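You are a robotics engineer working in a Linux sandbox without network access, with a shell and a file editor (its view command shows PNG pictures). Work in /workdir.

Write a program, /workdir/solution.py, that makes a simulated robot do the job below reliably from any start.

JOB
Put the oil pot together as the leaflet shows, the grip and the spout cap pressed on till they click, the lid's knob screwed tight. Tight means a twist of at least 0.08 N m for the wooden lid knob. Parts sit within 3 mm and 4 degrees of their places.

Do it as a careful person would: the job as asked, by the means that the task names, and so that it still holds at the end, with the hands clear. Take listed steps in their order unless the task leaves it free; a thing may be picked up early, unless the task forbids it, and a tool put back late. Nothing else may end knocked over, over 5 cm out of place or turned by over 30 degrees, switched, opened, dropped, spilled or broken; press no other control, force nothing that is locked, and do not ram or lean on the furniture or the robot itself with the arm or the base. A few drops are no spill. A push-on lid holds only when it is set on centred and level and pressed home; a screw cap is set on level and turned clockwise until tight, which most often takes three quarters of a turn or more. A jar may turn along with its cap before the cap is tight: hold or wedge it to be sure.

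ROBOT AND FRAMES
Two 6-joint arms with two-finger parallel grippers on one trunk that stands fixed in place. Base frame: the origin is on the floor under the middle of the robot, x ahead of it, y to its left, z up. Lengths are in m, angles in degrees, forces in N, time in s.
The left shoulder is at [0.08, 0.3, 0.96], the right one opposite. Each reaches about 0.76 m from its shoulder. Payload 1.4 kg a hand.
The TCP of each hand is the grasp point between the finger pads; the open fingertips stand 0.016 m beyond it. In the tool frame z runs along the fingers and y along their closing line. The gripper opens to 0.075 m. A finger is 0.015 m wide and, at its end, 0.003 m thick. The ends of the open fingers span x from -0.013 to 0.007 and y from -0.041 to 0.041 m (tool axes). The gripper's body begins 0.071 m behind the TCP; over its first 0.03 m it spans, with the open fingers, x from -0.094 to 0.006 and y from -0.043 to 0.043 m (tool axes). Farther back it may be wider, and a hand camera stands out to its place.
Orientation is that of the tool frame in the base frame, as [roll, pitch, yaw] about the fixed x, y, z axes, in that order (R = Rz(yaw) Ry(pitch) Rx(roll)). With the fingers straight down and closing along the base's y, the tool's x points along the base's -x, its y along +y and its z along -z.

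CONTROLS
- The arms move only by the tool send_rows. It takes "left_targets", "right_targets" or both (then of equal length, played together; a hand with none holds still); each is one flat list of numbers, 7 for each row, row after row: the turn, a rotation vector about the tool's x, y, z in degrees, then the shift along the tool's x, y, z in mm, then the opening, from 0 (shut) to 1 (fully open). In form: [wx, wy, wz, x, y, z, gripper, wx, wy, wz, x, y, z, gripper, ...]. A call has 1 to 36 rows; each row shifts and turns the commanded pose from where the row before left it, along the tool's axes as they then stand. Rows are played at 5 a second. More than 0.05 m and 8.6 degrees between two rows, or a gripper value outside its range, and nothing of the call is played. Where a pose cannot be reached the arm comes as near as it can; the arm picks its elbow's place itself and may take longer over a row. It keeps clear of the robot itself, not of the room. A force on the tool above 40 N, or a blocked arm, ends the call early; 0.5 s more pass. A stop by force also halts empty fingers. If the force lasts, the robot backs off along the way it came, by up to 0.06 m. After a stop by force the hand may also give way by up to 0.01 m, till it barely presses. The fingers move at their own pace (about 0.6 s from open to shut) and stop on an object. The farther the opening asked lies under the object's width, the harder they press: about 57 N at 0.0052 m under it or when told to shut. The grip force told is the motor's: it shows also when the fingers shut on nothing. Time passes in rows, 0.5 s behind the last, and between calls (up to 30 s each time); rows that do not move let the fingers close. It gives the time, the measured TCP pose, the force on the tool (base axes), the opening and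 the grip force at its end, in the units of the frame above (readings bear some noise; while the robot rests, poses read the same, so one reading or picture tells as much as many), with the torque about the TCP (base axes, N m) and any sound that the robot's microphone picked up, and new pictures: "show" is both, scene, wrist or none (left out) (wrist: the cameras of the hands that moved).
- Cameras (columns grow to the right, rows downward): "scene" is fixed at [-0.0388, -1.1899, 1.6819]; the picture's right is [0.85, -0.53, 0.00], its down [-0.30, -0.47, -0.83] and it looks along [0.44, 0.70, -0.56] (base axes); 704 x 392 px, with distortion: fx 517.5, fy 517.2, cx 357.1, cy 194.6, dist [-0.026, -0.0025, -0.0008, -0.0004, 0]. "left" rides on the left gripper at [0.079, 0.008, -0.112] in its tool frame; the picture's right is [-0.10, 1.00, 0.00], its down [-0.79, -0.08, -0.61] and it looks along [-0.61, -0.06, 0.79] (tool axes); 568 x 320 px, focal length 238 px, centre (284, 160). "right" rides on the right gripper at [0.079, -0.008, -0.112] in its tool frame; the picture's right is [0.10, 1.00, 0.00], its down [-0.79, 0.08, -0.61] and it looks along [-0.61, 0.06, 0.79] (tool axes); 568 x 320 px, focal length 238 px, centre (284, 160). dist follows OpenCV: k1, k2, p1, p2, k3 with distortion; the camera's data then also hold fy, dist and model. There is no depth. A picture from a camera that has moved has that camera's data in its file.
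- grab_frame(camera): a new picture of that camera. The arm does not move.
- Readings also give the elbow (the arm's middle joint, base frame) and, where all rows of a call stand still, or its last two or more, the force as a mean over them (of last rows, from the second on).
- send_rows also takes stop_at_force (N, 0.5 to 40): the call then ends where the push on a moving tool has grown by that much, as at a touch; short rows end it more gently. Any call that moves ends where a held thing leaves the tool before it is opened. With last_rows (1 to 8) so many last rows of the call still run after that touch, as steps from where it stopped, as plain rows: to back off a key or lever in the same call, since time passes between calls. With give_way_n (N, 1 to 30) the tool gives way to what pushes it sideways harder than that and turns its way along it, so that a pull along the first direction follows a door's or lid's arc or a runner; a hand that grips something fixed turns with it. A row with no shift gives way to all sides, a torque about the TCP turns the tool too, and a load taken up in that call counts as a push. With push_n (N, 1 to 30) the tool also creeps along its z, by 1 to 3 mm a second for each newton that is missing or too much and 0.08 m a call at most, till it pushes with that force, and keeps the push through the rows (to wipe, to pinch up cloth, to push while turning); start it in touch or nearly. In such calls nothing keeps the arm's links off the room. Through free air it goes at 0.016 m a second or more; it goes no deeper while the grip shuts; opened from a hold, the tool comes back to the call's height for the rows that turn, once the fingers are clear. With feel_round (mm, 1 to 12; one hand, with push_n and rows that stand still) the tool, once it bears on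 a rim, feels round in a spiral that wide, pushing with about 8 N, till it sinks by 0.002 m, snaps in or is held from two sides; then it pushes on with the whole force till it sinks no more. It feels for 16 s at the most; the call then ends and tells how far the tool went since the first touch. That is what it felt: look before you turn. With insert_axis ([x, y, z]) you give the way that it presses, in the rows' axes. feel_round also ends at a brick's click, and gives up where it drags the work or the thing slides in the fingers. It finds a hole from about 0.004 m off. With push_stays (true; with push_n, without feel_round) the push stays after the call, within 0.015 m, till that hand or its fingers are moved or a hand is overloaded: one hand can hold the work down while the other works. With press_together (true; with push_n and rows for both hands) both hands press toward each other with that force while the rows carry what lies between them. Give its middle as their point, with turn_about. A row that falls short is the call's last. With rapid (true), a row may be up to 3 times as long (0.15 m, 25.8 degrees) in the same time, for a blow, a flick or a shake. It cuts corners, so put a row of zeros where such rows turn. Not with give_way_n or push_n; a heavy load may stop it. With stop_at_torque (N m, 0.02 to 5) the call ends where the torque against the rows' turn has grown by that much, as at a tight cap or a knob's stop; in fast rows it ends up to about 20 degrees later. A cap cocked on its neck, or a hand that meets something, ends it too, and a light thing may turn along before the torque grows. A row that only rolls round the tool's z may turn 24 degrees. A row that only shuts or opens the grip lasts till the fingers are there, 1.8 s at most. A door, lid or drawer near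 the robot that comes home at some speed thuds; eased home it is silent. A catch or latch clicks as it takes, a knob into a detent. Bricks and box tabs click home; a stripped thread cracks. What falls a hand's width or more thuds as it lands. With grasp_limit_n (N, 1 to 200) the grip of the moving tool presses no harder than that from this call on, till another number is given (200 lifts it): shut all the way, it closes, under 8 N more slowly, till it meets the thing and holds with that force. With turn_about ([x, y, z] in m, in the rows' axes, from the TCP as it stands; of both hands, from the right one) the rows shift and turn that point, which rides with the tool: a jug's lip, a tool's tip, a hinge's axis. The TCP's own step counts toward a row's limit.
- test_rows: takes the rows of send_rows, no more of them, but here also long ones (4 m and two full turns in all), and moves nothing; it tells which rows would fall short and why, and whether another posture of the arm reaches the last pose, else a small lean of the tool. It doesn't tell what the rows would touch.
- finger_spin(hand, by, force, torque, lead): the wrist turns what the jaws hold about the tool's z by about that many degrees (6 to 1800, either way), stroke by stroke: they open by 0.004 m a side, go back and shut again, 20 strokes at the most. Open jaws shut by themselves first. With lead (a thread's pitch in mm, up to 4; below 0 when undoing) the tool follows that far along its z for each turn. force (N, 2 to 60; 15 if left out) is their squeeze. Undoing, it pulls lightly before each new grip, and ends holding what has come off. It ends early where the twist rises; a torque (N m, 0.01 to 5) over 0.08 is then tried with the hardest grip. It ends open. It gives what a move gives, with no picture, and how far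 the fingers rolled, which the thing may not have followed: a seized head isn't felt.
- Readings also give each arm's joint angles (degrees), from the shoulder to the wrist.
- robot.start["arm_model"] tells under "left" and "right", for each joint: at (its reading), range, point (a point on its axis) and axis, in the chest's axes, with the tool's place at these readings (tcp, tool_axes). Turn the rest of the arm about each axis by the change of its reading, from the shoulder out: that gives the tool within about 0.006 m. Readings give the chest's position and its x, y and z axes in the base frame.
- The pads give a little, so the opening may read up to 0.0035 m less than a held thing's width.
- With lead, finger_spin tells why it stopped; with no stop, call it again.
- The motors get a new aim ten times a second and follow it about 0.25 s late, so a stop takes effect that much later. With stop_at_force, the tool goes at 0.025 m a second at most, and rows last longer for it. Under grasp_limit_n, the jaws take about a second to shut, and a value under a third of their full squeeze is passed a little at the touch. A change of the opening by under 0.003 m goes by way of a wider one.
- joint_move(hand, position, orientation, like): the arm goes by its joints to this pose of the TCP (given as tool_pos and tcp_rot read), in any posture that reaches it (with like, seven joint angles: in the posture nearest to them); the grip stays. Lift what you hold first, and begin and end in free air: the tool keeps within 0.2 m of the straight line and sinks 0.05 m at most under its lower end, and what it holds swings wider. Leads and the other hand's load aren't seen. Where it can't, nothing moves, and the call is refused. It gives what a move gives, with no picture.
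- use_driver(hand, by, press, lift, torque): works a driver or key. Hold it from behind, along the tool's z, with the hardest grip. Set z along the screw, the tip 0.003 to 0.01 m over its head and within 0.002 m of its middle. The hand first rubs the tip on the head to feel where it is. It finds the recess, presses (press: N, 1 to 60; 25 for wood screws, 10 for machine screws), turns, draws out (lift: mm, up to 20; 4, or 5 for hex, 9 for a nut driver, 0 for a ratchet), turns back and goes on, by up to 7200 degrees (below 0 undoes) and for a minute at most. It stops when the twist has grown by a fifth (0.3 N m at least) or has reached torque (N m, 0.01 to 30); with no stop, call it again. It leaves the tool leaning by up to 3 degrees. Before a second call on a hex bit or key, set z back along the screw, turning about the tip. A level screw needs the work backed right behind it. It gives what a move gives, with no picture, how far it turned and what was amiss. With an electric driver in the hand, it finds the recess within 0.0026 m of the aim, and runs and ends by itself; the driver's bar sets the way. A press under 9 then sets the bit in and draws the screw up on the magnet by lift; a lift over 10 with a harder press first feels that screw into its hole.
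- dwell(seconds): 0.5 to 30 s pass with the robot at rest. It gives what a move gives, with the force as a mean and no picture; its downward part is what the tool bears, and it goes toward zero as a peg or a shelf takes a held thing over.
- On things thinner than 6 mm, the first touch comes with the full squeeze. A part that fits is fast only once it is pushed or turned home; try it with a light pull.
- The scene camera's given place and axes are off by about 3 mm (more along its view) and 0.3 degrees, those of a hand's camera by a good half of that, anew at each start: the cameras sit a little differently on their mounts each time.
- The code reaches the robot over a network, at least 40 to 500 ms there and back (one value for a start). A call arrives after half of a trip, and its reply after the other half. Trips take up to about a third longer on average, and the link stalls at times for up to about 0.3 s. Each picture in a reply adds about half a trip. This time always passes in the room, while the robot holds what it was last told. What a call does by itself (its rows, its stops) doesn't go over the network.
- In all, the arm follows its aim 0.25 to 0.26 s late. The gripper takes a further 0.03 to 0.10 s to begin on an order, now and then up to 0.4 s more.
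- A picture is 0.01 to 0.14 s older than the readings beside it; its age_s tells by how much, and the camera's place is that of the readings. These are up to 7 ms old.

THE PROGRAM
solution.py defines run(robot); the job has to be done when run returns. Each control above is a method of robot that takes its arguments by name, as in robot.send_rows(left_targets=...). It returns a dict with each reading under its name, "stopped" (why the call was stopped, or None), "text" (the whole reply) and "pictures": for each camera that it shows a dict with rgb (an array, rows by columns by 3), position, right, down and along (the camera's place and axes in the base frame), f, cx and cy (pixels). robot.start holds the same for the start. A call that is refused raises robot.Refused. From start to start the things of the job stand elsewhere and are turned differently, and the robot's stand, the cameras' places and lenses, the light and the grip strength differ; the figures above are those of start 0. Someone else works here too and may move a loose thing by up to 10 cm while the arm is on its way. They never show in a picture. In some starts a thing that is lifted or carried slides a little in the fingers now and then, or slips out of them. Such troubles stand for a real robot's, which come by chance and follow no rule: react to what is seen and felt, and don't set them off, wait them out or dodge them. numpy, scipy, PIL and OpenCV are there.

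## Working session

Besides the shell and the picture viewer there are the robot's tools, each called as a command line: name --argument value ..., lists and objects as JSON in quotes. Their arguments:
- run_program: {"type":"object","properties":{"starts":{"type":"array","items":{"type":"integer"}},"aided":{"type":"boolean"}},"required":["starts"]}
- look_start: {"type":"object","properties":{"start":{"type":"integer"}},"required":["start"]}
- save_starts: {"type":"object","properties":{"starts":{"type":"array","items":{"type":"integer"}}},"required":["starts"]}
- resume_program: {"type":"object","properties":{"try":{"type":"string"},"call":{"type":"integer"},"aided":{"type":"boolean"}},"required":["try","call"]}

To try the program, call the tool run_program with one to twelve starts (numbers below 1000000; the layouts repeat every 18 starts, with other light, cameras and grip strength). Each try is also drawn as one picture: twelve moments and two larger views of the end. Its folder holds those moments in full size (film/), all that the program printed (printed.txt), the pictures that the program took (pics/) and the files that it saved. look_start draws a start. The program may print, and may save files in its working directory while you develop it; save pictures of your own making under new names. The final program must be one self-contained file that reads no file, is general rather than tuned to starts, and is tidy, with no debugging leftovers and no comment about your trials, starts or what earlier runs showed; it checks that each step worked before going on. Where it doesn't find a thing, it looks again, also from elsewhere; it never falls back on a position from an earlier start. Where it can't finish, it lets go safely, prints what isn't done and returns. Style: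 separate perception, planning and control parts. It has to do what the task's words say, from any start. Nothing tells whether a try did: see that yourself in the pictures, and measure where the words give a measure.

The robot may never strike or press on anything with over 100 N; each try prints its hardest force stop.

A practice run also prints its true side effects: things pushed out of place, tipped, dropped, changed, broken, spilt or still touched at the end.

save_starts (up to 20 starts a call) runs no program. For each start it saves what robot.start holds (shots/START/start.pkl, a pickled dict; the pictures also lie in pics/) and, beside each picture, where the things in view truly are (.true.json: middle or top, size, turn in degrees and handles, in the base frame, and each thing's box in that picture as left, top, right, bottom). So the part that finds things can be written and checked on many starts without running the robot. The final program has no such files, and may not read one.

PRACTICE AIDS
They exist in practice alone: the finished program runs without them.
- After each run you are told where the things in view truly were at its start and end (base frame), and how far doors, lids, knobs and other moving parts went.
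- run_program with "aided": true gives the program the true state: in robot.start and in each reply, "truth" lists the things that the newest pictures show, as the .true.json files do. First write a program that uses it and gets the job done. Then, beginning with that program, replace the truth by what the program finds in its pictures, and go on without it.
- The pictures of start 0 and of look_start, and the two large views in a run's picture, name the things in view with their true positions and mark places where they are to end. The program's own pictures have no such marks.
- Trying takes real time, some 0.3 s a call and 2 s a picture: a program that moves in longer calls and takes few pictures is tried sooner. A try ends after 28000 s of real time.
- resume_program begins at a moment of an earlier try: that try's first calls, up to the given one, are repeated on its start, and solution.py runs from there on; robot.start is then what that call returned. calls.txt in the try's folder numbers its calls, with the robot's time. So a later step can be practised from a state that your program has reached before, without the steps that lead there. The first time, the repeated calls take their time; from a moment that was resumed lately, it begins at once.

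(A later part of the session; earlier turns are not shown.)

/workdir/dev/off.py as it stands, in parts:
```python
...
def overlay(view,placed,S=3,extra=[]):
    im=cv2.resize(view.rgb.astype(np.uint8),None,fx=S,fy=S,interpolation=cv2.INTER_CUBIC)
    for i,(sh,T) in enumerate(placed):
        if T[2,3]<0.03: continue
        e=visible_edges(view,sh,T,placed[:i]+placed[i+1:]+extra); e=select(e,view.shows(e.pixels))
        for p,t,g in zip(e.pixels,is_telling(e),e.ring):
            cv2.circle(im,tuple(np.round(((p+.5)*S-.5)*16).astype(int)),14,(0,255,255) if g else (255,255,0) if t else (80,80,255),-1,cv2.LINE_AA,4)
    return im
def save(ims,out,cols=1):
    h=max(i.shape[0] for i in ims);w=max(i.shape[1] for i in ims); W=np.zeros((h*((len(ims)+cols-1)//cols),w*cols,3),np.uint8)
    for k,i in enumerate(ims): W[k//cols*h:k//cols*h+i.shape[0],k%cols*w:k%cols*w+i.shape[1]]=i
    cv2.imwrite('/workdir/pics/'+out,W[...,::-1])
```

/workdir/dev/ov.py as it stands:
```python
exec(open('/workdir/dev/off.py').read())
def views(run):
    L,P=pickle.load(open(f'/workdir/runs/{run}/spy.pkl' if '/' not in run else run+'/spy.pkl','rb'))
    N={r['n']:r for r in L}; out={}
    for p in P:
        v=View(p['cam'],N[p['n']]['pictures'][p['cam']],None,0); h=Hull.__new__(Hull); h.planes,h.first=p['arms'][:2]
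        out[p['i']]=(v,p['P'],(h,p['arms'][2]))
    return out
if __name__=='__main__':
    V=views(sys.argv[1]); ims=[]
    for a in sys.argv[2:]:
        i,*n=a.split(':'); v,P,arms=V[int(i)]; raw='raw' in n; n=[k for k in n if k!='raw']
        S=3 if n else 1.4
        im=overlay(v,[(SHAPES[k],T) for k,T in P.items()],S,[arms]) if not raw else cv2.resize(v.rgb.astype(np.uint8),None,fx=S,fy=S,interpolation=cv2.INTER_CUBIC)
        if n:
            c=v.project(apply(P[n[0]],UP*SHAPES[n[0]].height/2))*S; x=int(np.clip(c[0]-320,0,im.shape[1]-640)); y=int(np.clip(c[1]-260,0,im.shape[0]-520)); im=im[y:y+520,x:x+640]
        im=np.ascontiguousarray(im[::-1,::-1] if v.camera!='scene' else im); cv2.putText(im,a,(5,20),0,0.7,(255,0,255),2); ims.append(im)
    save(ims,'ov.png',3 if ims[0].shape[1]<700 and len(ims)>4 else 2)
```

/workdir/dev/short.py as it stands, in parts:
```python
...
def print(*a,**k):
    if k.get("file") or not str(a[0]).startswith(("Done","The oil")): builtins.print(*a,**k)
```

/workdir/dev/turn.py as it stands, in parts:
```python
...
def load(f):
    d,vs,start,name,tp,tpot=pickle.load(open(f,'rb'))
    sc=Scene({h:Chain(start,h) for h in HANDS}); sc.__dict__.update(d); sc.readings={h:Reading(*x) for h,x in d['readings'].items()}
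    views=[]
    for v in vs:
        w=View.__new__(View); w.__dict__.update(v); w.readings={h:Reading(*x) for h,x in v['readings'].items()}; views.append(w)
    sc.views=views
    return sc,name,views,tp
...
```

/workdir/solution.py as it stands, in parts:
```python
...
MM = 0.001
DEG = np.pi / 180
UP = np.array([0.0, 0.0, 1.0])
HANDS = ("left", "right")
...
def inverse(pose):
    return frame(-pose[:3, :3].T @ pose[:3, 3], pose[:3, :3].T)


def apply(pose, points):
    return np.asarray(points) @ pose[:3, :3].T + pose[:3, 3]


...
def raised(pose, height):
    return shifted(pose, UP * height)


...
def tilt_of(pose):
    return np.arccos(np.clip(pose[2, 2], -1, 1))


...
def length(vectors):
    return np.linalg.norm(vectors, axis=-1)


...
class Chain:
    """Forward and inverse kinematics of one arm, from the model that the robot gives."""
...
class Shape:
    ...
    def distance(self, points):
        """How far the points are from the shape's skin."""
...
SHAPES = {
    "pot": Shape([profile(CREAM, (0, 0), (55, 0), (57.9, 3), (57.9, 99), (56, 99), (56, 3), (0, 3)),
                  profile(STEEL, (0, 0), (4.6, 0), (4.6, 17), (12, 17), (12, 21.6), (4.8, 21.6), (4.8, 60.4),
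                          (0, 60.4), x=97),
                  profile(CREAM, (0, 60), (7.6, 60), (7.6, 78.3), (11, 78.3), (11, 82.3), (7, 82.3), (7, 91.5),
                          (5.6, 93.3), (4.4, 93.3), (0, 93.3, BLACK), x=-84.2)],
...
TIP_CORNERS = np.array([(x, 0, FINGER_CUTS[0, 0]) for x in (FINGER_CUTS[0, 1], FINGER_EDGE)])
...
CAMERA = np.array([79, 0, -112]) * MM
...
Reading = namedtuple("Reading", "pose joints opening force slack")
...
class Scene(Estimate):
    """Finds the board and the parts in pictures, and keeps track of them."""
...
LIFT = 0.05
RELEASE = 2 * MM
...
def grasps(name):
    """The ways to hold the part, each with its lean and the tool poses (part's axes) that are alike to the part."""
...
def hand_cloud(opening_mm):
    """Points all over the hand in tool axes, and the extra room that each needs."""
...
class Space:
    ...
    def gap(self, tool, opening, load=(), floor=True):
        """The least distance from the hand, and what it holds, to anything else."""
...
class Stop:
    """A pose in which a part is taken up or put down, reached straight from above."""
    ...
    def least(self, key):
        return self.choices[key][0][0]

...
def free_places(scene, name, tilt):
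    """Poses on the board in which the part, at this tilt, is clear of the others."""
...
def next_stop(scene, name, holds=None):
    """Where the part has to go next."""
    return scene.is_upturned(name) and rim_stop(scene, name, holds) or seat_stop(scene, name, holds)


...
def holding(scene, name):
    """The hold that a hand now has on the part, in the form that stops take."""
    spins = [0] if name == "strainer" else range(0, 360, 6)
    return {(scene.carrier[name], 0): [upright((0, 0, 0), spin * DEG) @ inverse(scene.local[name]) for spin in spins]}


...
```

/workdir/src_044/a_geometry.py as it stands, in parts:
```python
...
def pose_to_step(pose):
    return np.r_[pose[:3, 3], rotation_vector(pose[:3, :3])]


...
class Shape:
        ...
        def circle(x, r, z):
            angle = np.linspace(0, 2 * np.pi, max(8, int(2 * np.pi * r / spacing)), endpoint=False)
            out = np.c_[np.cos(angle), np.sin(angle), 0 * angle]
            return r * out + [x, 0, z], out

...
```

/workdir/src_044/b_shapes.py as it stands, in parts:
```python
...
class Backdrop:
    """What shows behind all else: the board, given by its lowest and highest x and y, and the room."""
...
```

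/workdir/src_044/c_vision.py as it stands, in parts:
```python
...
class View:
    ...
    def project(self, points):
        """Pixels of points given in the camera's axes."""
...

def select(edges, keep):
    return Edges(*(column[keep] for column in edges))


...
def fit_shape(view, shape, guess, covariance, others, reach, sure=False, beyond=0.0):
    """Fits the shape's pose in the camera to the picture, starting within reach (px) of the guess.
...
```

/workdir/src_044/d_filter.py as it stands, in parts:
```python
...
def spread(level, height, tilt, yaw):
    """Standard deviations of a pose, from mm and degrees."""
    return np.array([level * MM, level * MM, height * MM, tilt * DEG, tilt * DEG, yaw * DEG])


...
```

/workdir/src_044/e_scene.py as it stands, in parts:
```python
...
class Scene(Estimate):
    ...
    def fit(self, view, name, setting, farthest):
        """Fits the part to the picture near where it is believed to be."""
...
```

View /workdir/pics/ov.png

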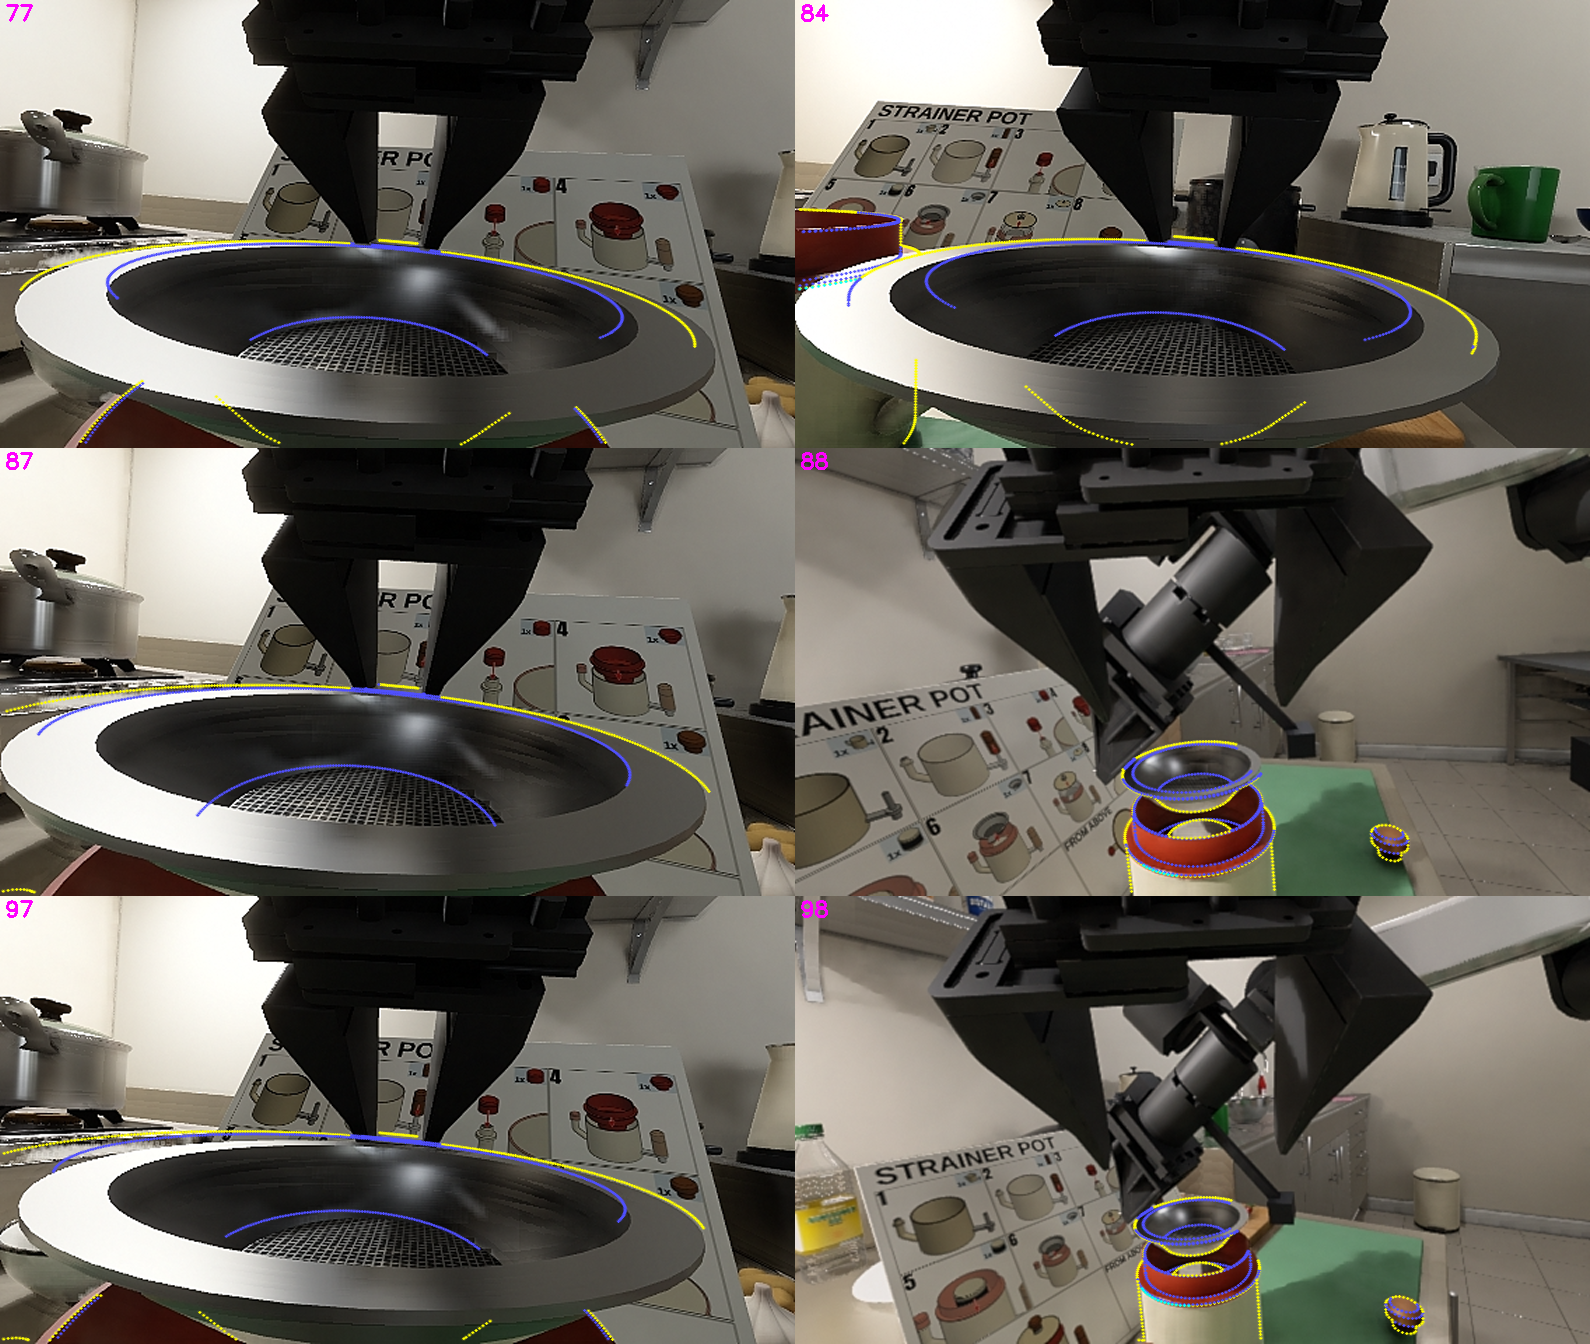

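```bash
cd /workdir && export OMP_NUM_THREADS=1 && sed -n 96,114p src/c_vision.py; cat > /tmp/d.py <<'E'
import sys; sys.path.insert(0,'/workdir')
from solution import *
for name in ("strainer","cup","lid","cartridge"):
  for lean,tools in grasps(name):
    if lean/DEG%10==0 or name=='strainer':
      t=tools[0]; cam=apply(t,CAMERA); mid=UP*SHAPES[name].height/2
      d=SHAPES[name].distance(cam[None])[0]
      if d<0.07 and -10<lean/DEG<80: print(name,round(lean/DEG),'dist mid %.0f'%(length(cam-mid)*1000),'surface %.0f'%(d*1000),(cam*1000).round())
E
python /tmp/d.py; for r in 022_start100 022_start147 022_start6 027_start136 027_start150 028_start148 030_start166 030_start168 030_start172 033_start10 033_start100 033_start4 044_start238; do echo $r $(grep "took strainer" runs/$r/trace.txt | tail -1| awk '{print $6,$8}') $(tac runs/$r/trace.txt | sed -n '/lined strainer/,/fingers/p' | tac | grep -o "look [0-9]* [a-z]*\|stra[+?-][^ ]*" | sed 's/look [0-9]* //; s#/[^/]*/[^/]*/\([-0-9]*\)$#/\1#' | tail -12 | tr '\n' ' '); done
```

```text
def visible_edges(view, shape, pose, others, beyond=0.0):
    """The edges that the shape shows at this pose in the camera, with the materials on their two sides."""
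    pixel = max(pose[2, 3], 0.08) / view.focal[0]
    outline = shape.outline(inverse(pose)[:3, 3], 2.5 * pixel)
    points, tangents, ring = (column[length(outline[0][:, :2]) >= beyond] for column in outline)
    seen, tangents = apply(pose, points), tangents @ pose[:3, :3].T
    across = np.cross(tangents, seen)
    across /= length(across)[:, None]
    depth, material = cast_all([(shape, pose)] + others, np.vstack([seen - 1e-4 * across, seen + 1e-4 * across]))
    buried = ((1 - depth.reshape(2, -1)) * length(seen)).min(0)
    keep = (buried < np.where(ring, 3, 0.5) * MM) & (seen[:, 2] > 0.04)
    pixels = view.project(seen)
    along = view.project(seen + 1e-4 * tangents) - pixels
    sideways = (view.project(seen + 1e-4 * across) - pixels) / 1e-4
    normals = along[:, ::-1] * [1, -1] / (length(along)[:, None] + 1e-12)
    scale = (normals * sideways).sum(1)
    edges = Edges(points, pixels, normals * np.sign(scale)[:, None], material.reshape(2, -1).T, ring, np.abs(scale))
    return select(edges, keep)

strainer 30 dist mid 97 surface 62 [-0. 63. 86.]
strainer 35 dist mid 92 surface 52 [-0. 68. 74.]
strainer 40 dist mid 88 surface 42 [-0. 72. 62.]
strainer 45 dist mid 85 surface 33 [-0. 76. 50.]
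strainer 50 dist mid 82 surface 26 [-0. 78. 38.]
strainer 55 dist mid 80 surface 23 [-0. 79. 25.]
strainer 60 dist mid 79 surface 25 [-0. 79. 12.]
strainer 30 dist mid 89 surface 61 [  0.  61. -53.]
022_start100 right 50 right stra-.26/216/-1 stra-.27/221/-1 right stra?.40/313/-1 left stra+.56/155/23 right stra?.45/332/-1 left stra-.73/200/88 stra+.85/231/15
022_start147 right 45 right stra+.55/423/3 right stra+.58/449/1 left stra+.68/145/3 right stra+.58/446/1 left stra+.67/139/2
022_start6 left 46 left stra+.75/189/6 left stra?.44/125/-1 right stra+.58/245/19 left stra+.61/181/42 right stra+.74/312/3
027_start136 right 50 right stra?.50/361/-1 right stra+.53/383/3 left stra+.75/196/19 right stra+.53/378/2 left stra+.73/182/10
027_start150 left 46 left stra+.54/132/1 left stra+.62/156/1 right stra+.76/263/21 left stra+.61/162/2 right stra+.73/250/13
028_start148 left 46 left stra+.62/159/1 left stra?.49/148/-1 right stra?.42/182/-1 left stra?.50/154/-1 right stra?.44/189/-1
030_start166 left 41 left stra+.57/119/5 left stra+.77/161/6 right stra+.85/307/5 left stra+.79/161/2 right stra+.85/299/5
030_start168 left 45 left stra?.78/197/-1 left stra+.68/201/3 right stra+.75/311/11 left stra+.82/243/3 right stra+.82/339/5
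030_start172 right 50 right stra-.39/295/-1 stra-.39/286/-1 right stra?.46/350/-1 left stra+.80/217/3 right stra?.45/339/-1 left stra+.75/193/1
033_start10 right 45 right stra+.67/521/3 right stra+.70/546/0 left stra+.78/237/8 right stra+.72/566/2 left stra+.76/227/8
033_start100 right 51 right stra?.44/332/-1 right stra?.48/354/-1 left stra+.78/211/4 right stra+.52/388/9 left stra+.84/211/5
033_start4 left 46 left stra+.71/147/1 left stra+.65/141/10 right stra+.66/272/13 left stra+.66/156/22 right stra+.66/274/9
044_start238 left 41 left stra+.52/108/2 left stra+.68/125/15 right stra+.80/286/31 left stra+.70/128/4 right stra+.82/290/6
```

```bash
cd /workdir && export OMP_NUM_THREADS=1 && cat > /tmp/t.py <<'E'
import pickle,sys
log=pickle.load(open('runs/044_start10/spy.pkl','rb'))[0]
for a,b,names in ((364,378,('mesh strainer','filter cup','oil pot')),(436,445,('mesh strainer','filter cup','oil pot'))):
  for r in log:
    if a<=r['n']<=b:
        print(r['n'],r.get('right_tool_pos'),[(t['name'][:8],t['centre'],t['tilt'],t['yaw']) for t in r.get('truth') or [] if t['name'] in names])
E
python /tmp/t.py; awk -F'[ []' '$2>=95 && $2<=258' runs/044_start10/trace.txt | grep "sink\|lined\|took\|SETB\|PUT\|travel\|settle" | cut -c1-330
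```

```text
364 [0.645, -0.0566, 0.9522] [('oil pot', [0.58, -0.061, 0.838], 0, 100.0), ('filter c', [0.58, -0.067, 0.871], 0, 147.0), ('mesh str', [0.596, -0.066, 0.939], 1, 102.0)]
365 [0.6448, -0.058, 0.9477] [('oil pot', [0.58, -0.061, 0.838], 0, 100.0), ('filter c', [0.58, -0.067, 0.871], 0, 147.0), ('mesh str', [0.595, -0.067, 0.934], 1, 102.0)]
366 [0.644, -0.0576, 0.9414] [('oil pot', [0.58, -0.061, 0.838], 0, 100.0), ('filter c', [0.58, -0.067, 0.871], 0, 147.0), ('mesh str', [0.594, -0.067, 0.929], 1, 102.0)]
367 [0.6452, -0.0599, 0.9351] [('oil pot', [0.58, -0.061, 0.838], 0, 100.0), ('filter c', [0.58, -0.067, 0.871], 0, 147.0), ('mesh str', [0.594, -0.067, 0.922], 1, 102.0)]
368 [0.6452, -0.0578, 0.9272] [('oil pot', [0.58, -0.061, 0.838], 0, 100.0), ('filter c', [0.58, -0.067, 0.871], 0, 147.0), ('mesh str', [0.595, -0.067, 0.913], 1, 102.0)]
369 [0.6451, -0.0573, 0.9232] [('oil pot', [0.58, -0.061, 0.838], 0, 100.0), ('filter c', [0.58, -0.067, 0.871], 0, 147.0), ('mesh str', [0.595, -0.067, 0.91], 1, 102.0)]
370 [0.6452, -0.0573, 0.921] [('oil pot', [0.58, -0.061, 0.838], 0, 100.0), ('filter c', [0.58, -0.067, 0.871], 0, 147.0), ('mesh str', [0.596, -0.067, 0.907], 1, 102.0)]
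371 [0.6454, -0.0559, 0.9193] [('oil pot', [0.58, -0.061, 0.838], 0, 100.0), ('filter c', [0.58, -0.067, 0.871], 0, 147.0), ('mesh str', [0.596, -0.066, 0.906], 1, 102.0)]
372 [0.6464, -0.056, 0.9195] [('oil pot', [0.58, -0.061, 0.838], 0, 100.0), ('filter c', [0.581, -0.067, 0.871], 0, 147.0), ('mesh str', [0.597, -0.065, 0.906], 1, 102.0)]
373 [0.6463, -0.0567, 0.9187] [('oil pot', [0.58, -0.061, 0.838], 0, 100.0), ('filter c', [0.581, -0.067, 0.871], 0, 147.0), ('mesh str', [0.596, -0.065, 0.905], 1, 102.0)]
374 [0.6463, -0.0554, 0.9188] [('oil pot', [0.58, -0.061, 0.838], 0, 100.0), ('filter c', [0.581, -0.067, 0.871], 0, 147.0), ('mesh str', [0.596, -0.065, 0.905], 2, 102.0)]
375 [0.6468, -0.0558, 0.9189] [('oil pot', [0.58, -0.061, 0.838], 0, 100.0), ('filter c', [0.582, -0.067, 0.871], 0, 148.0), ('mesh str', [0.597, -0.065, 0.905], 2, 102.0)]
376 [0.644, -0.0558, 0.9149] [('oil pot', [0.58, -0.061, 0.838], 0, 100.0), ('filter c', [0.582, -0.067, 0.871], 0, 148.0), ('mesh str', [0.594, -0.066, 0.902], 1, 102.0)]
377 [0.6419, -0.0561, 0.9485] [('oil pot', [0.58, -0.061, 0.838], 0, 100.0), ('filter c', [0.581, -0.067, 0.871], 0, 147.0), ('mesh str', [0.592, -0.066, 0.935], 1, 102.0)]
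378 [0.6419, -0.0562, 0.9485] [('oil pot', [0.58, -0.061, 0.838], 0, 100.0), ('filter c', [0.581, -0.067, 0.871], 0, 147.0), ('mesh str', [0.592, -0.066, 0.935], 1, 102.0)]
436 [0.648, -0.0576, 0.9425] [('oil pot', [0.58, -0.061, 0.838], 0, 100.0), ('filter c', [0.581, -0.067, 0.871], 0, 147.0), ('mesh str', [0.599, -0.068, 0.929], 1, 102.0)]
437 [0.6478, -0.0583, 0.9357] [('oil pot', [0.58, -0.061, 0.838], 0, 100.0), ('filter c', [0.581, -0.067, 0.871], 0, 147.0), ('mesh str', [0.598, -0.068, 0.923], 1, 102.0)]
438 [0.649, -0.0593, 0.9289] [('oil pot', [0.58, -0.061, 0.838], 0, 100.0), ('filter c', [0.581, -0.067, 0.871], 0, 147.0), ('mesh str', [0.599, -0.068, 0.916], 1, 102.0)]
439 [0.6496, -0.0577, 0.9224] [('oil pot', [0.58, -0.061, 0.838], 0, 100.0), ('filter c', [0.582, -0.067, 0.871], 0, 147.0), ('mesh str', [0.599, -0.067, 0.909], 0, 102.0)]
440 [0.6495, -0.0571, 0.9221] [('oil pot', [0.58, -0.061, 0.838], 0, 100.0), ('filter c', [0.582, -0.067, 0.871], 0, 148.0), ('mesh str', [0.599, -0.066, 0.909], 0, 102.0)]
441 [0.6494, -0.0559, 0.9211] [('oil pot', [0.58, -0.061, 0.838], 0, 100.0), ('filter c', [0.582, -0.068, 0.871], 0, 148.0), ('mesh str', [0.6, -0.066, 0.908], 1, 102.0)]
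442 [0.6502, -0.0575, 0.9215] [('oil pot', [0.58, -0.061, 0.838], 0, 100.0), ('filter c', [0.583, -0.068, 0.871], 0, 148.0), ('mesh str', [0.6, -0.066, 0.908], 1, 102.0)]
443 [0.6508, -0.0575, 0.9212] [('oil pot', [0.58, -0.061, 0.838], 0, 100.0), ('filter c', [0.583, -0.068, 0.871], 0, 148.0), ('mesh str', [0.6, -0.066, 0.908], 1, 102.0)]
444 [0.648, -0.0568, 0.9202] [('oil pot', [0.58, -0.061, 0.838], 0, 100.0), ('filter c', [0.583, -0.068, 0.871], 0, 148.0), ('mesh str', [0.598, -0.067, 0.906], 1, 102.0)]
445 [0.6477, -0.0576, 0.9512] [('oil pot', [0.58, -0.061, 0.838], 0, 100.0), ('filter c', [0.583, -0.068, 0.871], 0, 148.0), ('mesh str', [0.598, -0.067, 0.938], 1, 102.0)]
[98 258s 342r]   sink -0.4 -0.6,-0.3,9.3 L3 F1 | -0.6,-0.7,3.3 L2 F2 | -0.9,-0.8,1.5 L2 F1 | 0.4,-0.1,-0.4 L2 F1
[98 258s 342r]   settle right [-0.4  0.1  0.4  0.1 -0.1 -0.2]
[102 266s 352r] took cap right lean 60 err[-0.7  0.4 -0.4] tilt 90.0/90
[103 273s 361r]   travel right [ 585.4 -152.1  922.1] q [ 15.  27. 104. -10.  88.  -2.] err [ 0.7 -0.4 -3.1  0.1  0.1 -0.3]
[105 281s 371r]   travel left [ 458.7  -35.5 1010.8] q [40. 25. 75. 36. 91. -1.] err [ 3.5 -3.7 -0.2 -0.3  0.  -0. ]
[109 285s 376r]   settle right [-0.1  0.6 -0.4 -0.1  0.1 -0.2]
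[113 289s 382r]   settle right [ 0.1  0.   1.2  0.1 -0.2  0. ]
[113 289s 382r] lined cap err[0.4 1.9 0.3] tilt 0.3/0 pot err[0.6 1.5 0.1] tilt 0.1/0 yaw -0.3 ['right', 'left']
[116 292s 386r]   sink 12.1 1.6,0.3,16.4 L5 F3 | 1.3,-0.2,12.0 L7 F3 | 2.8,0.5,12.1 L13 F4
[119 296s 390r] SETBACK <run_path>.Setback: the cap does not go on
[120 302s 397r]   travel left [285.6 382.  999.1] q [-18.  -4. 103.  74.  92.  -0.] err [ 0.7 -0.3 -0.5 -0.1  0.2  0.2]
[121 305s 400r]   travel right [ 588.4 -155.5  922.7] q [  7.  32.  94.   2.  56. -24.] err [ 1.2 -1.8 -1.8 -0.1  0.1 -0.2]
[123 312s 409r]   travel left [543.1 -20.4 963.8] q [ 26.  42.  63.  32.  57. -31.] err [ 4.1 -2.7 -0.6 -0.3 -0.4 -0.3]
[128 317s 415r]   settle right [ 0.3 -0.6 -0.4  0.1 -0.1  0. ]
[133 322s 423r]   settle right [-0.7 -0.2 -1.8 -0.1  0.3 -0.1]
[133 322s 423r] lined cap err[ 0.5  0.3 -0.7] tilt 0.3/1 pot err[-0.2  1.3  0.1] tilt 0.1/0 yaw -2.9 ['right', 'left']
[139 328s 431r]   sink 3.6 0.3,-0.3,18.3 L4 F1 | 1.2,-0.4,14.0 L5 F1 | 3.3,-0.2,11.1 L9 F2 | 3.3,1.1,6.6 L10 F0 | 3.3,0.9,4.6 L11 F1 | 3.3,0.4,3.6 L13 F1
[149 341s 449r] PUT cap pot [0.578, -0.062, 0.838] 101.0
[150 347s 454r]   travel right [ 285.5 -382.2  999.1] q [-20.  -4. 103.  73.  89.  -2.] err [-2.1 -0.9  0.7 -0.2  0.4 -0.9]
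[151 351s 457r]   travel left [511.1 151.2 918.4] q [ 17.  17. 112.   3.  85.  -6.] err [ 3.4  1.5  1.7 -0.2 -0.6  0.8]
[158 359s 465r]   sink 0.4 -1.2,0.1,10.1 L4 F1 | -0.6,0.0,3.7 L3 F1 | -0.5,-0.6,0.4 L2 F0
[158 359s 465r]   settle left [ 0.5  0.6 -0.4 -0.  -0.1  0.2]
[163 367s 474r] took cup left lean 49 err[ 1.   1.  -0.5] tilt 1.9/2
[164 373s 480r]   travel left [533.3 -92.7 981.4] q [ 37.  50.  43.  41.  76. -13.] err [ 5.9 -5.5  7.2 -1.  -1.6 -0.4]
[166 379s 487r]   travel right [ 515.4 -233.5 1017.3] q [ -2.  32.  60.  71.  48. -65.] err [-0.1  1.8 -2.3  0.2 -0.   0.5]
[173 386s 495r]   settle left [ 0.2  0.7 -0.9  0.  -0.   0.1]
[177 390s 501r]   settle left [ 0.3  0.2 -0.5  0.1 -0.   0.1]
[177 390s 501r] lined cup err[-0.1  1.6  0.6] tilt 0.2/0 pot err[-0.1  1.7  0.1] tilt 0.1/0 yaw -0.4 ['left', 'right']
[190 402s 516r]   sink 12.1 1.3,0.4,29.3 L-15 F1 | 1.1,1.3,23.5 L-15 F-2 | 2.0,1.0,20.3 L-12 F0 | 2.4,0.1,18.7 L-8 F1 | 1.5,0.4,18.4 L-2 F4 | 0.8,-0.3,17.5 L3 F1 | 0.9,-1.6,15.9 L7 F-1 | 2.3,-2.3,13.5 L11 F4 | 3.0,-2.9,12.1 L16 F5
[193 407s 523r] SETBACK <run_path>.Setback: the cup does not go in
[196 414s 529r]   travel right [ 285.5 -382.2  999.1] q [-20.  -3. 103.  73.  89.  -2.] err [-3.8 -0.7  1.4 -0.4  0.3 -0.7]
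[197 416s 531r]   travel left [ 540.2 -100.9  980.9] q [39. 52. 41. 40. 87. -4.] err [ 7.4 -4.1  7.9 -1.  -1.6  0.2]
[199 422s 539r]   travel right [ 400.7 -146.7  987.9] q [ 23. -12. 128.  11.  88.  -2.] err [-0.8  1.1  1.3  0.  -0.4 -0. ]
[203 426s 546r]   settle left [ 0.1  0.7  1.1  0.1  0.1 -0.1]
[208 431s 553r]   settle left [-0.3 -0.6 -1.1 -0.  -0.1 -0.2]
[208 431s 553r] lined cup err[-0.3  1.   0.2] tilt 0.2/0 pot err[0.2 2.  0.1] tilt 0.1/0 yaw 0.2 ['left', 'right']
[220 442s 566r]   sink 16.8 1.0,1.9,32.5 L-19 F3 | 1.3,1.1,30.4 L-15 F-0 | -0.4,1.3,22.6 L-17 F-2 | 0.2,0.8,21.3 L-12 F-2 | 1.3,-0.3,20.7 L-7 F2 | 1.8,-0.5,19.0 L-2 F2 | 1.3,-2.4,17.5 L2 F1 | 1.7,-1.6,17.4 L8 F0 | 2.0,-2.4,16.8 L14 F4
[223 447s 572r] SETBACK <run_path>.Setback: the cup does not go in
[227 456s 580r]   travel right [ 285.5 -382.2  999.1] q [-19.  -4. 103.  73.  90.  -1.] err [-2.3 -2.1  0.7 -0.   0.3 -0.5]
[229 459s 583r]   travel left [531.6 -81.  981.1] q [ 34.  53.  37.  46.  65. -24.] err [ 1.4  0.5 -3.2 -0.  -0.1  0.4]
[231 466s 590r]   travel right [ 476.2 -209.8 1017.3] q [  3.  13.  88.  48.  56. -43.] err [-0.1 -0.   0.  -0.1 -0.2  0.1]
[234 469s 594r]   settle left [-0.4  0.7 -0.1  0.1  0.2 -0.3]
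[241 476s 604r]   settle left [-0.6  0.4 -2.   0.3  0.1  0. ]
[241 476s 604r] lined cup err[-0.8  2.3  0. ] tilt 0.3/0 pot err[-0.7  2.8  0. ] tilt 0.1/0 yaw -1.0 ['left', 'right']
[253 488s 616r]   sink -0.3 -0.3,-0.8,36.4 L-0 F1 | -0.9,-0.5,29.8 L-1 F0 | -0.2,-1.1,25.6 L1 F-2 | 0.8,-1.1,20.4 L2 F-2 | 0.7,-1.1,18.8 L6 F-4 | 1.5,-1.2,17.5 L11 F2 | 0.2,-1.3,12.1 L12 F1 | -0.1,-0.2,0.9 L6 F-1 | 0.0,-0.4,-0.3 L8 F-1
[253 488s 616r]   settle left [-0.   0.4  0.3  0.1  0.1  0. ]
[258 495s 623r] PUT cup pot [0.58, -0.061, 0.838] 100.0
```

```bash
cd /workdir && export OMP_NUM_THREADS=1 && cat > /tmp/c.py <<'E'
import pickle,sys,numpy as np
sys.path.insert(0,'.')
import solution as S
from solution import *
for n in (378,446,512):
    ck=pickle.load(open(f'runs/044_start10/ck_{n}.pkl','rb'))
    sc=Scene({h:Chain(ck['start'],h) for h in HANDS})
    for kk,v in ck['scene'].items(): setattr(sc,kk,v)
    sc.readings={h:Reading(*ck['readings'][h]) for h in HANDS}
    name='strainer'; holds=holding(sc,name); tool=inverse(sc.local[name])
    print(n,'tips',apply(tool,TIP_CORNERS)*1000,'cam',apply(tool,CAMERA)*1000,'lean',180-tilt_of(tool)/DEG)
    st=next_stop(sc,name,holds); sp=st.spaces['right']; T=st.pose@tool
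    print(' seat strain',st.least(('right',0)),'gaps',[round(sp.gap(raised(T,h),st.opening,floor=False)*1000,1) for h in (0,.015,.035)])
    pts,room=hand_cloud(round(st.opening/MM)); P=apply(T,pts)
    for p in sc.local:
        if p!=name:
            d=SHAPES[p].distance(apply(inverse(sc.pose(p)),P))-room
            if d.min()<0.01: print('  ',p,d.min()*1000,pts[d.argmin()]*1000)
    ok=[]
    for pose in free_places(sc,name,0):
        s=Stop(sc,name,pose,LIFT,RELEASE,holds)
        if np.isfinite(s.least(('right',0))): ok.append(round(sp.gap(pose@tool,s.opening,floor=False)*1000,1))
    print(' board gaps',len(ok),sorted(ok)[-5:])
E
python /tmp/c.py; for r in 024 029 031 039 030 032 033 044; do echo $r $(cat runs/${r}_start*/printed.txt | grep "^Setback" | grep -v "cannot be put down" | sort | uniq -c | sort -rn | sed 's/Setback: //' | head -8 | cut -c1-60| tr -s ' ' | tr '\n' ';'); done
```

```text
378 tips [[ -0.2 -79.7  20.9]
 [ -0.4 -71.8  11.2]] cam [-0.7 73.2 36.2] lean 50.70427912469262
 seat strain 1.8898629056833531 gaps [np.float64(-1.6), np.float64(7.3), np.float64(32.9)]
   cup -1.570603069857325 [  85.    0. -120.]
   pot 9.428139989760547 [  85.    0. -120.]
 board gaps 43 [np.float64(0.6), np.float64(0.6), np.float64(0.6), np.float64(0.6), np.float64(0.6)]
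446 tips [[  1.6 -84.   19.8]
 [  1.  -76.   10.2]] cam [-7.4 68.5 36.1] lean 50.32496751315679
 seat strain 3.5024918693724163 gaps [np.float64(-5.4), np.float64(4.4), np.float64(34.7)]
   cup -5.414608699239334 [  85.    0. -120.]
   pot 6.874396945105457 [  85.    0. -120.]
 board gaps 44 [np.float64(0.6), np.float64(0.6), np.float64(0.6), np.float64(0.6), np.float64(0.6)]
512 tips [[ -0.7 -83.   19.8]
 [ -1.1 -75.2  10. ]] cam [-5.7 70.1 32.5] lean 51.67357385151669
 seat strain 24.267517930019363 gaps [np.float64(-6.0), np.float64(2.5), np.float64(34.0)]
   cup -6.026026464713164 [  85.    0. -120.]
   pot 4.376058288176756 [  85.    0. -120.]
 board gaps 43 [np.float64(-3.2), np.float64(-3.2), np.float64(-3.2), np.float64(-3.2), np.float64(-3.2)]
024 19 the top of the pot cannot be made out.; 16 neither hand can get at the cap.; 14 neither hand can get at the cartridge.; 2 the strainer does not go in.; 2 the pot cannot be made out.; 1 the grip does not go on.; 1 the fingers missed the cap.; 1 the cup does not go in.;
029 1 the fingers missed the lid.; 1 the cup does not go in.; 1 stopped in row 8 (right hand): the held thing left t; 1 stopped in row 3 (left hand): the held thing left th; 1 stopped in row 11 (right hand): the held thing left ;
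031 16 the strainer is not where it was.; 10 the strainer cannot be made out.; 5 the strainer is not in sight.; 2 the pot is not where it was.; 2 the cup does not go in.; 1 the top of the pot cannot be made out.; 1 the knob is not where it was.; 1 the grip does not go on.;
039 14 the cartridge is not in sight.; 7 the cartridge cannot be made out.; 1 the strainer is not where it was.; 1 the knob is not where it was.; 1 stopped in row 9 (left hand): the held thing left th; 1 stopped in row 11 (right hand): the held thing left ;
030 2 the fingers missed the cap.; 1 the grip does not go on.; 1 the cap does not go on.; 1 the cap cannot be made out.;
032 1 the cap is not where it was.; 1 stopped in row 13 (left hand): the held thing left t; 1 stopped in row 10 (left hand): the held thing left t;
033 2 the knob does not go in.; 2 the cup does not go in.; 1 the pot is not where it was.; 1 the fingers missed the cup.; 1 the cup is not where it was.; 1 the cartridge does not go in.; 1 stopped in row 9 (right hand): the held thing left t; 1 stopped in row 12 (right hand): the held thing left ;
044 3 the strainer does not go in.; 2 the cup does not go in.; 2 stopped in row 10 (right hand): the held thing left ; 1 the cap does not go on.; 1 stopped in row 9 (right hand): the held thing left t; 1 stopped in row 6 (left hand): the held thing left th; 1 stopped in row 10 (left hand): the held thing left t; 1 neither hand can get at the cartridge.;
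```

```bash
cd /workdir && export OMP_NUM_THREADS=1 && cat > /tmp/cam.py <<'E'
import sys; sys.argv=sys.argv[:1]
exec(open('/workdir/dev/ov.py').read().split("if __name__")[0])
ims=[]
for run,idx in (('044_start10',(76,88,98)),):
    L,P=pickle.load(open(f'/workdir/runs/{run}/spy.pkl','rb')); N={r['n']:r for r in L}
    V=views(run)
    for i,n in zip(idx,(378,446,512)):
        ck=pickle.load(open(f'/workdir/runs/{run}/ck_{n}.pkl','rb'))
        v,Ps,arms=V[i]; tool=Ps['strainer']@inverse(ck['scene']['local']['strainer'])
        S=6; im=cv2.resize(v.rgb.astype(np.uint8),None,fx=S,fy=S,interpolation=cv2.INTER_CUBIC)
        im=np.clip(255*(im/255.)**0.6,0,255).astype(np.uint8)
        c=apply(tool,CAMERA+[6*MM,0,-8*MM]); p=v.project(c)*S
        for r,col in ((0.036,(255,0,0)),(0.027,(255,255,0)),(0.02,(0,255,0))):
            a=np.cross(c,[0,1,0]); a/=length(a); b=np.cross(c,a); b/=length(b)
            for t in np.linspace(0,6.28,90):
                q=v.project(c+r*(a*np.cos(t)+b*np.sin(t)))*S; cv2.circle(im,(int(q[0]),int(q[1])),1,col,-1)
        q=v.project(apply(tool,CAMERA))*S; cv2.circle(im,(int(q[0]),int(q[1])),4,(255,0,255),-1)
        x=int(max(p[0]-260,0)); y=int(max(p[1]-260,0)); ims.append(np.ascontiguousarray(im[y:y+520,x:x+520][::-1,::-1]))
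save(ims,'cam.png',3)
E
python /tmp/cam.py; cat dev/held.py | head -40
```

```text
# per held period: estimated in-hand rotation about tool y at each picture, and true tilt
exec(open('/workdir/dev/off.py').read())
for run in sys.argv[1:]:
    try: L,P=pickle.load(open(f'{run}/spy.pkl','rb')); ops=pickle.load(open(f'{run}/ops.pkl','rb'))
    except Exception: continue
    N={r['n']:r for r in L}; out=[]
    for k,(name,args,n,_) in enumerate(ops):
        if name!='pick_up': continue
        part,hand,hold=args; end=next((o[2] for o in ops[k:] if o[0] in('leave_on_pot','leave_on_board','lose')),10**9)
        seq=[]; first=None
        for p in P:
            if n<p['n']<end and p['cam']==hand and part in p['P']:
                r=N[p['n']]; v=View(hand,dict(r['pictures'][hand],rgb=np.zeros((8,8,3))),None,0)
                T=inverse(read_hand(r,hand).pose)@v.told_pose@p['P'][part]
                rot=rotation_vector(T[:3,:3]@hold[:3,:3].T)[1]/DEG
                m=apply(T,UP*SHAPES[part].height/2); first=m if first is None else first
                t=[t['tilt'] for t in r['truth'] if t['name']==TN[part]]
                seq.append(f"{rot:.0f}/{t[0] if t else '?'}"+(f"s{length(m-first)*1000:.0f}" if length(m-first)>0.0025 else ''))
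        out.append(part[:3]+' '+','.join(seq[:4]))
    print(run[5:].replace('_start','/'),' | '.join(out).replace('-0/','0/'))
```

View /workdir/pics/cam.png

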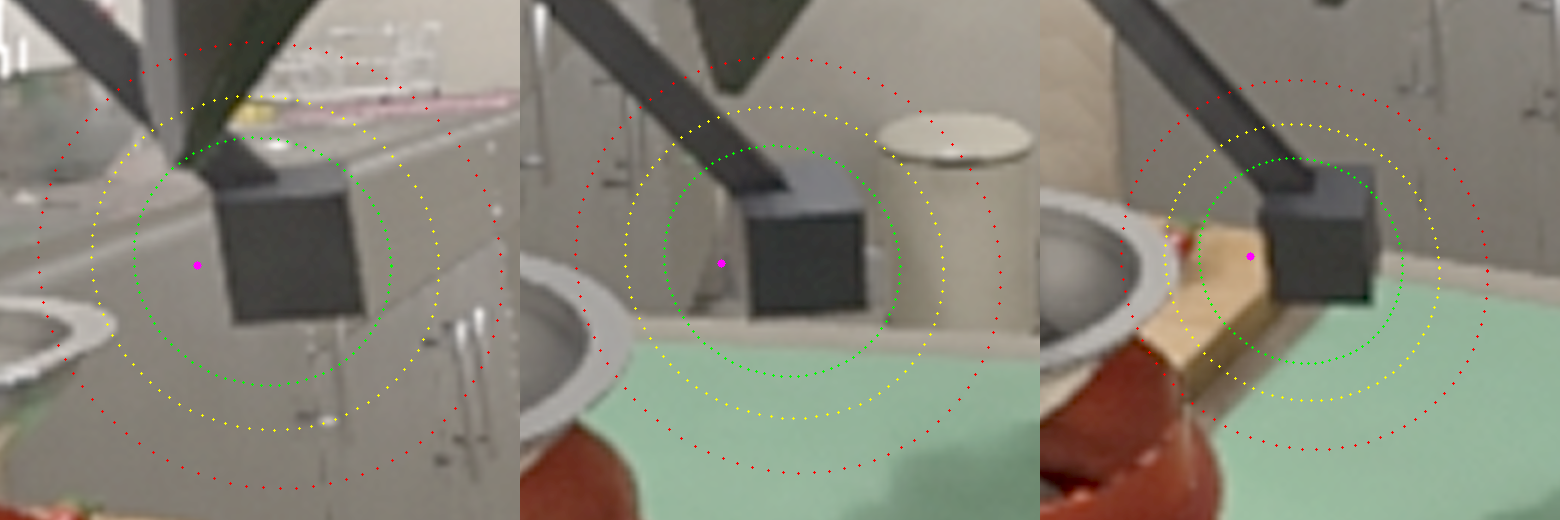

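```bash
cd /workdir && export OMP_NUM_THREADS=1 && grep -n "load=\|\.gap(" src/*.py | grep -v "def gap" | grep "load" ; head -21 dev/off.py; cat > dev/near.py <<'E'
import sys,inspect; sys.argv=sys.argv[:1]
exec(open('/workdir/dev/ov.py').read().split("if __name__")[0])
src=open('/workdir/src/c_vision.py').read(); f=src[src.index('def visible_edges'):src.index('def select')]
NEAR=[0.04]; exec(f.replace('> 0.04)','> NEAR[0])'))
ims=[]
for run in ('044_start10','033_start100','030_start172','033_start10','033_start4','028_start148'):
    try: V=views(run)
    except Exception as e: print(run,e); continue
    for i,(v,Ps,arms) in V.items():
        if v.camera=='scene' or 'strainer' not in Ps: continue
        T=Ps['strainer']; d=SHAPES['strainer'].distance(inverse(T)[None,:3,3])[0]
        if d>0.04: continue
        oth=[arms]+[(SHAPES[k],P) for k,P in Ps.items() if k!='strainer']+[(Backdrop(np.zeros((2,2))),arms[1])]
        out=[]
        for near in (0.04,0.012):
            NEAR[0]=near; fit=fit_shape(v,SHAPES['strainer'],T,np.diag(spread(3,4,3,1.5)**2),oth,36,sure=True)
            out.append('%.2f/%d %s'%(fit.share,fit.count,(pose_to_step(inverse(T)@fit.pose)/spread(1,1,1,1)).round(1)))
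        print(run,i,v.camera,'d %.0f'%(d*1000),' | '.join(out))
        if (run,i) in (('044_start10',77),('044_start10',84),('044_start10',68),('044_start10',97)):
            ims.append(np.ascontiguousarray(overlay(v,[(SHAPES['strainer'],fit.pose)],1.4,[arms])[::-1,::-1]))
save(ims,'ov.png',2)
E
python dev/near.py
```

```text
import sys,pickle,glob,time,os
for f in sorted(glob.glob('/workdir/src/[a-z]_*.py')): exec(compile(open(f).read(),f,'exec'))
np.set_printoptions(suppress=True,linewidth=200,precision=2)
TN={'pot':'oil pot','cup':'filter cup','lid':'oil pot lid','strainer':'mesh strainer','cartridge':'charcoal cartridge','grip':'wooden grip','knob':'wooden lid knob','cap':'spout cap'}
def truepose(n,th):
    T=upright(th['centre'][:2]+[th['centre'][2]-th['size'][2]/2 if th.get('tilt') else th['foot_top_z'][0]],th['yaw']*DEG)
    return T@frame({'pot':[-0.007,0,0],'strainer':[0,0.0135,0]}.get(n,[0,0,0]))
def load(run): return pickle.load(open(f'/workdir/runs/{run}/log.pkl','rb'))
def truths(L):
    T={}
    for r in L:
        for th in r.get('truth') or []: T.setdefault(th['name'],th)
    return {n:truepose(n,T[t]) for n,t in TN.items() if t in T}
def overlay(view,placed,S=3,extra=[]):
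    im=cv2.resize(view.rgb.astype(np.uint8),None,fx=S,fy=S,interpolation=cv2.INTER_CUBIC)
    for i,(sh,T) in enumerate(placed):
        if T[2,3]<0.03: continue
        e=visible_edges(view,sh,T,placed[:i]+placed[i+1:]+extra); e=select(e,view.shows(e.pixels))
        for p,t,g in zip(e.pixels,is_telling(e),e.ring):
            cv2.circle(im,tuple(np.round(((p+.5)*S-.5)*16).astype(int)),14,(0,255,255) if g else (255,255,0) if t else (80,80,255),-1,cv2.LINE_AA,4)
    return im
044_start10 68 right d 25 0.57/425 [-0.   0.   0.   0.1 -0.  -0.2] | 0.56/519 [ 0.  -0.   0.   0.2  0.  -0.2]
044_start10 69 right d 24 0.54/402 [ 0.1 -0.2  0.1  0.6  0.1 -0.6] | 0.53/495 [ 0.1  0.  -0.1  0.2  0.2 -0.3]
044_start10 74 right d 28 0.42/337 [-3.   0.5 -1.1  0.7  0.8 -0. ] | 0.33/352 [ 0.3  2.5 -4.6  3.6 -0.2 -0.8]
044_start10 75 right d 28 0.43/354 [ 6.1 -0.1  0.2  1.  -1.1  0. ] | 0.31/325 [ 6.3 -0.5 -0.2 -0.2 -1.1 -0.2]
044_start10 77 right d 25 0.48/360 [-0.1  2.2  1.  -0.2 -0.3  0.1] | 0.38/408 [-1.8  2.  -3.8  3.2  0.7 -1.2]
044_start10 79 right d 24 0.54/410 [ 0.  -0.1  0.1  0.1  0.2  0.7] | 0.51/535 [ 0.   0.1  0.  -0.   0.2  0.8]
044_start10 84 right d 29 0.39/300 [-0.2  1.4  0.   0.2 -0.3  0.1] | 0.30/316 [-0.4  1.2  0.   0.3 -0.4  0.1]
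044_start10 85 right d 29 0.39/295 [ 0.8  2.4  0.4  0.2 -0.4  0.1] | 0.32/332 [ 1.4  1.7  0.3  0.2 -0.   0.1]
044_start10 87 right d 21 0.57/406 [ 0.8  1.7 -0.  -0.2  0.4  0.3] | 0.48/425 [ 0.4  0.9  0.1  0.2  0.2 -1.6]
044_start10 89 right d 20 0.56/405 [ 0.   0.  -0.   0.   0.1 -0.5] | 0.47/410 [ 0.1  0.2 -0.   0.1  0.2 -0.5]
044_start10 94 right d 28 0.39/298 [-0.8  2.3 -0.2  0.4  0.8 -0.1] | 0.36/372 [-1.3  1.5 -0.2  0.7  0.6 -0.2]
044_start10 95 right d 28 0.51/388 [-0.   3.3 -0.1  0.3  0.7 -0.2] | 0.34/359 [-0.9  2.1  0.   0.7  0.6  0. ]
044_start10 97 right d 21 0.49/357 [ 0.1 -0.  -0.7  0.6  0.2 -0.6] | 0.46/444 [ 0.2  0.2 -0.7  0.6  0.1 -0.6]
033_start100 53 right d 26 0.41/308 [ 0.2  1.8 -0.4  1.1 -0.4  0.1] | 0.33/345 [-0.2  2.4 -0.3  1.1 -0.5  0.1]
033_start100 54 right d 26 0.49/356 [ 0.8  3.7  0.   0.4  0.7 -0. ] | 0.43/439 [ 0.6  3.3  0.2  0.7  0.8 -0. ]
033_start100 56 right d 23 0.52/387 [ 0.   0.  -0.   0.1  0.2 -0.6] | 0.45/455 [ 0.1  0.1 -0.1 -0.   0.1 -0.6]
030_start172 54 right d 26 0.37/283 [ 4.   0.8 -1.7  0.4 -0.7  0.9] | 0.33/330 [ 5.9  1.1 -1.   1.1 -0.7 -0.3]
030_start172 55 right d 25 0.46/346 [ 6.5  2.4 -0.6  1.2 -0.8 -0.8] | 0.38/373 [ 6.1  1.6 -0.6  1.1 -0.9 -0.4]
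030_start172 57 right d 20 0.43/338 [-7.4  1.5  0.2 -0.2  0.7 -2.1] | 0.51/453 [-5.5  0.2  0.7  0.1  2.5 -0.3]
033_start10 52 right d 34 0.66/514 [ 0. -0. -0. -0. -0. -0.] | 0.63/532 [ 0. -0. -0. -0. -0.  0.]
033_start10 53 right d 34 0.70/547 [ 0.  -0.  -0.   0.   0.  -0.1] | 0.68/577 [-0.  -0.  -0.   0.   0.  -0.1]
033_start10 55 right d 34 0.71/558 [-0.   0.   0.  -0.1  0.1 -0.3] | 0.71/597 [-0.  -0.   0.  -0.   0.1 -0.4]
```

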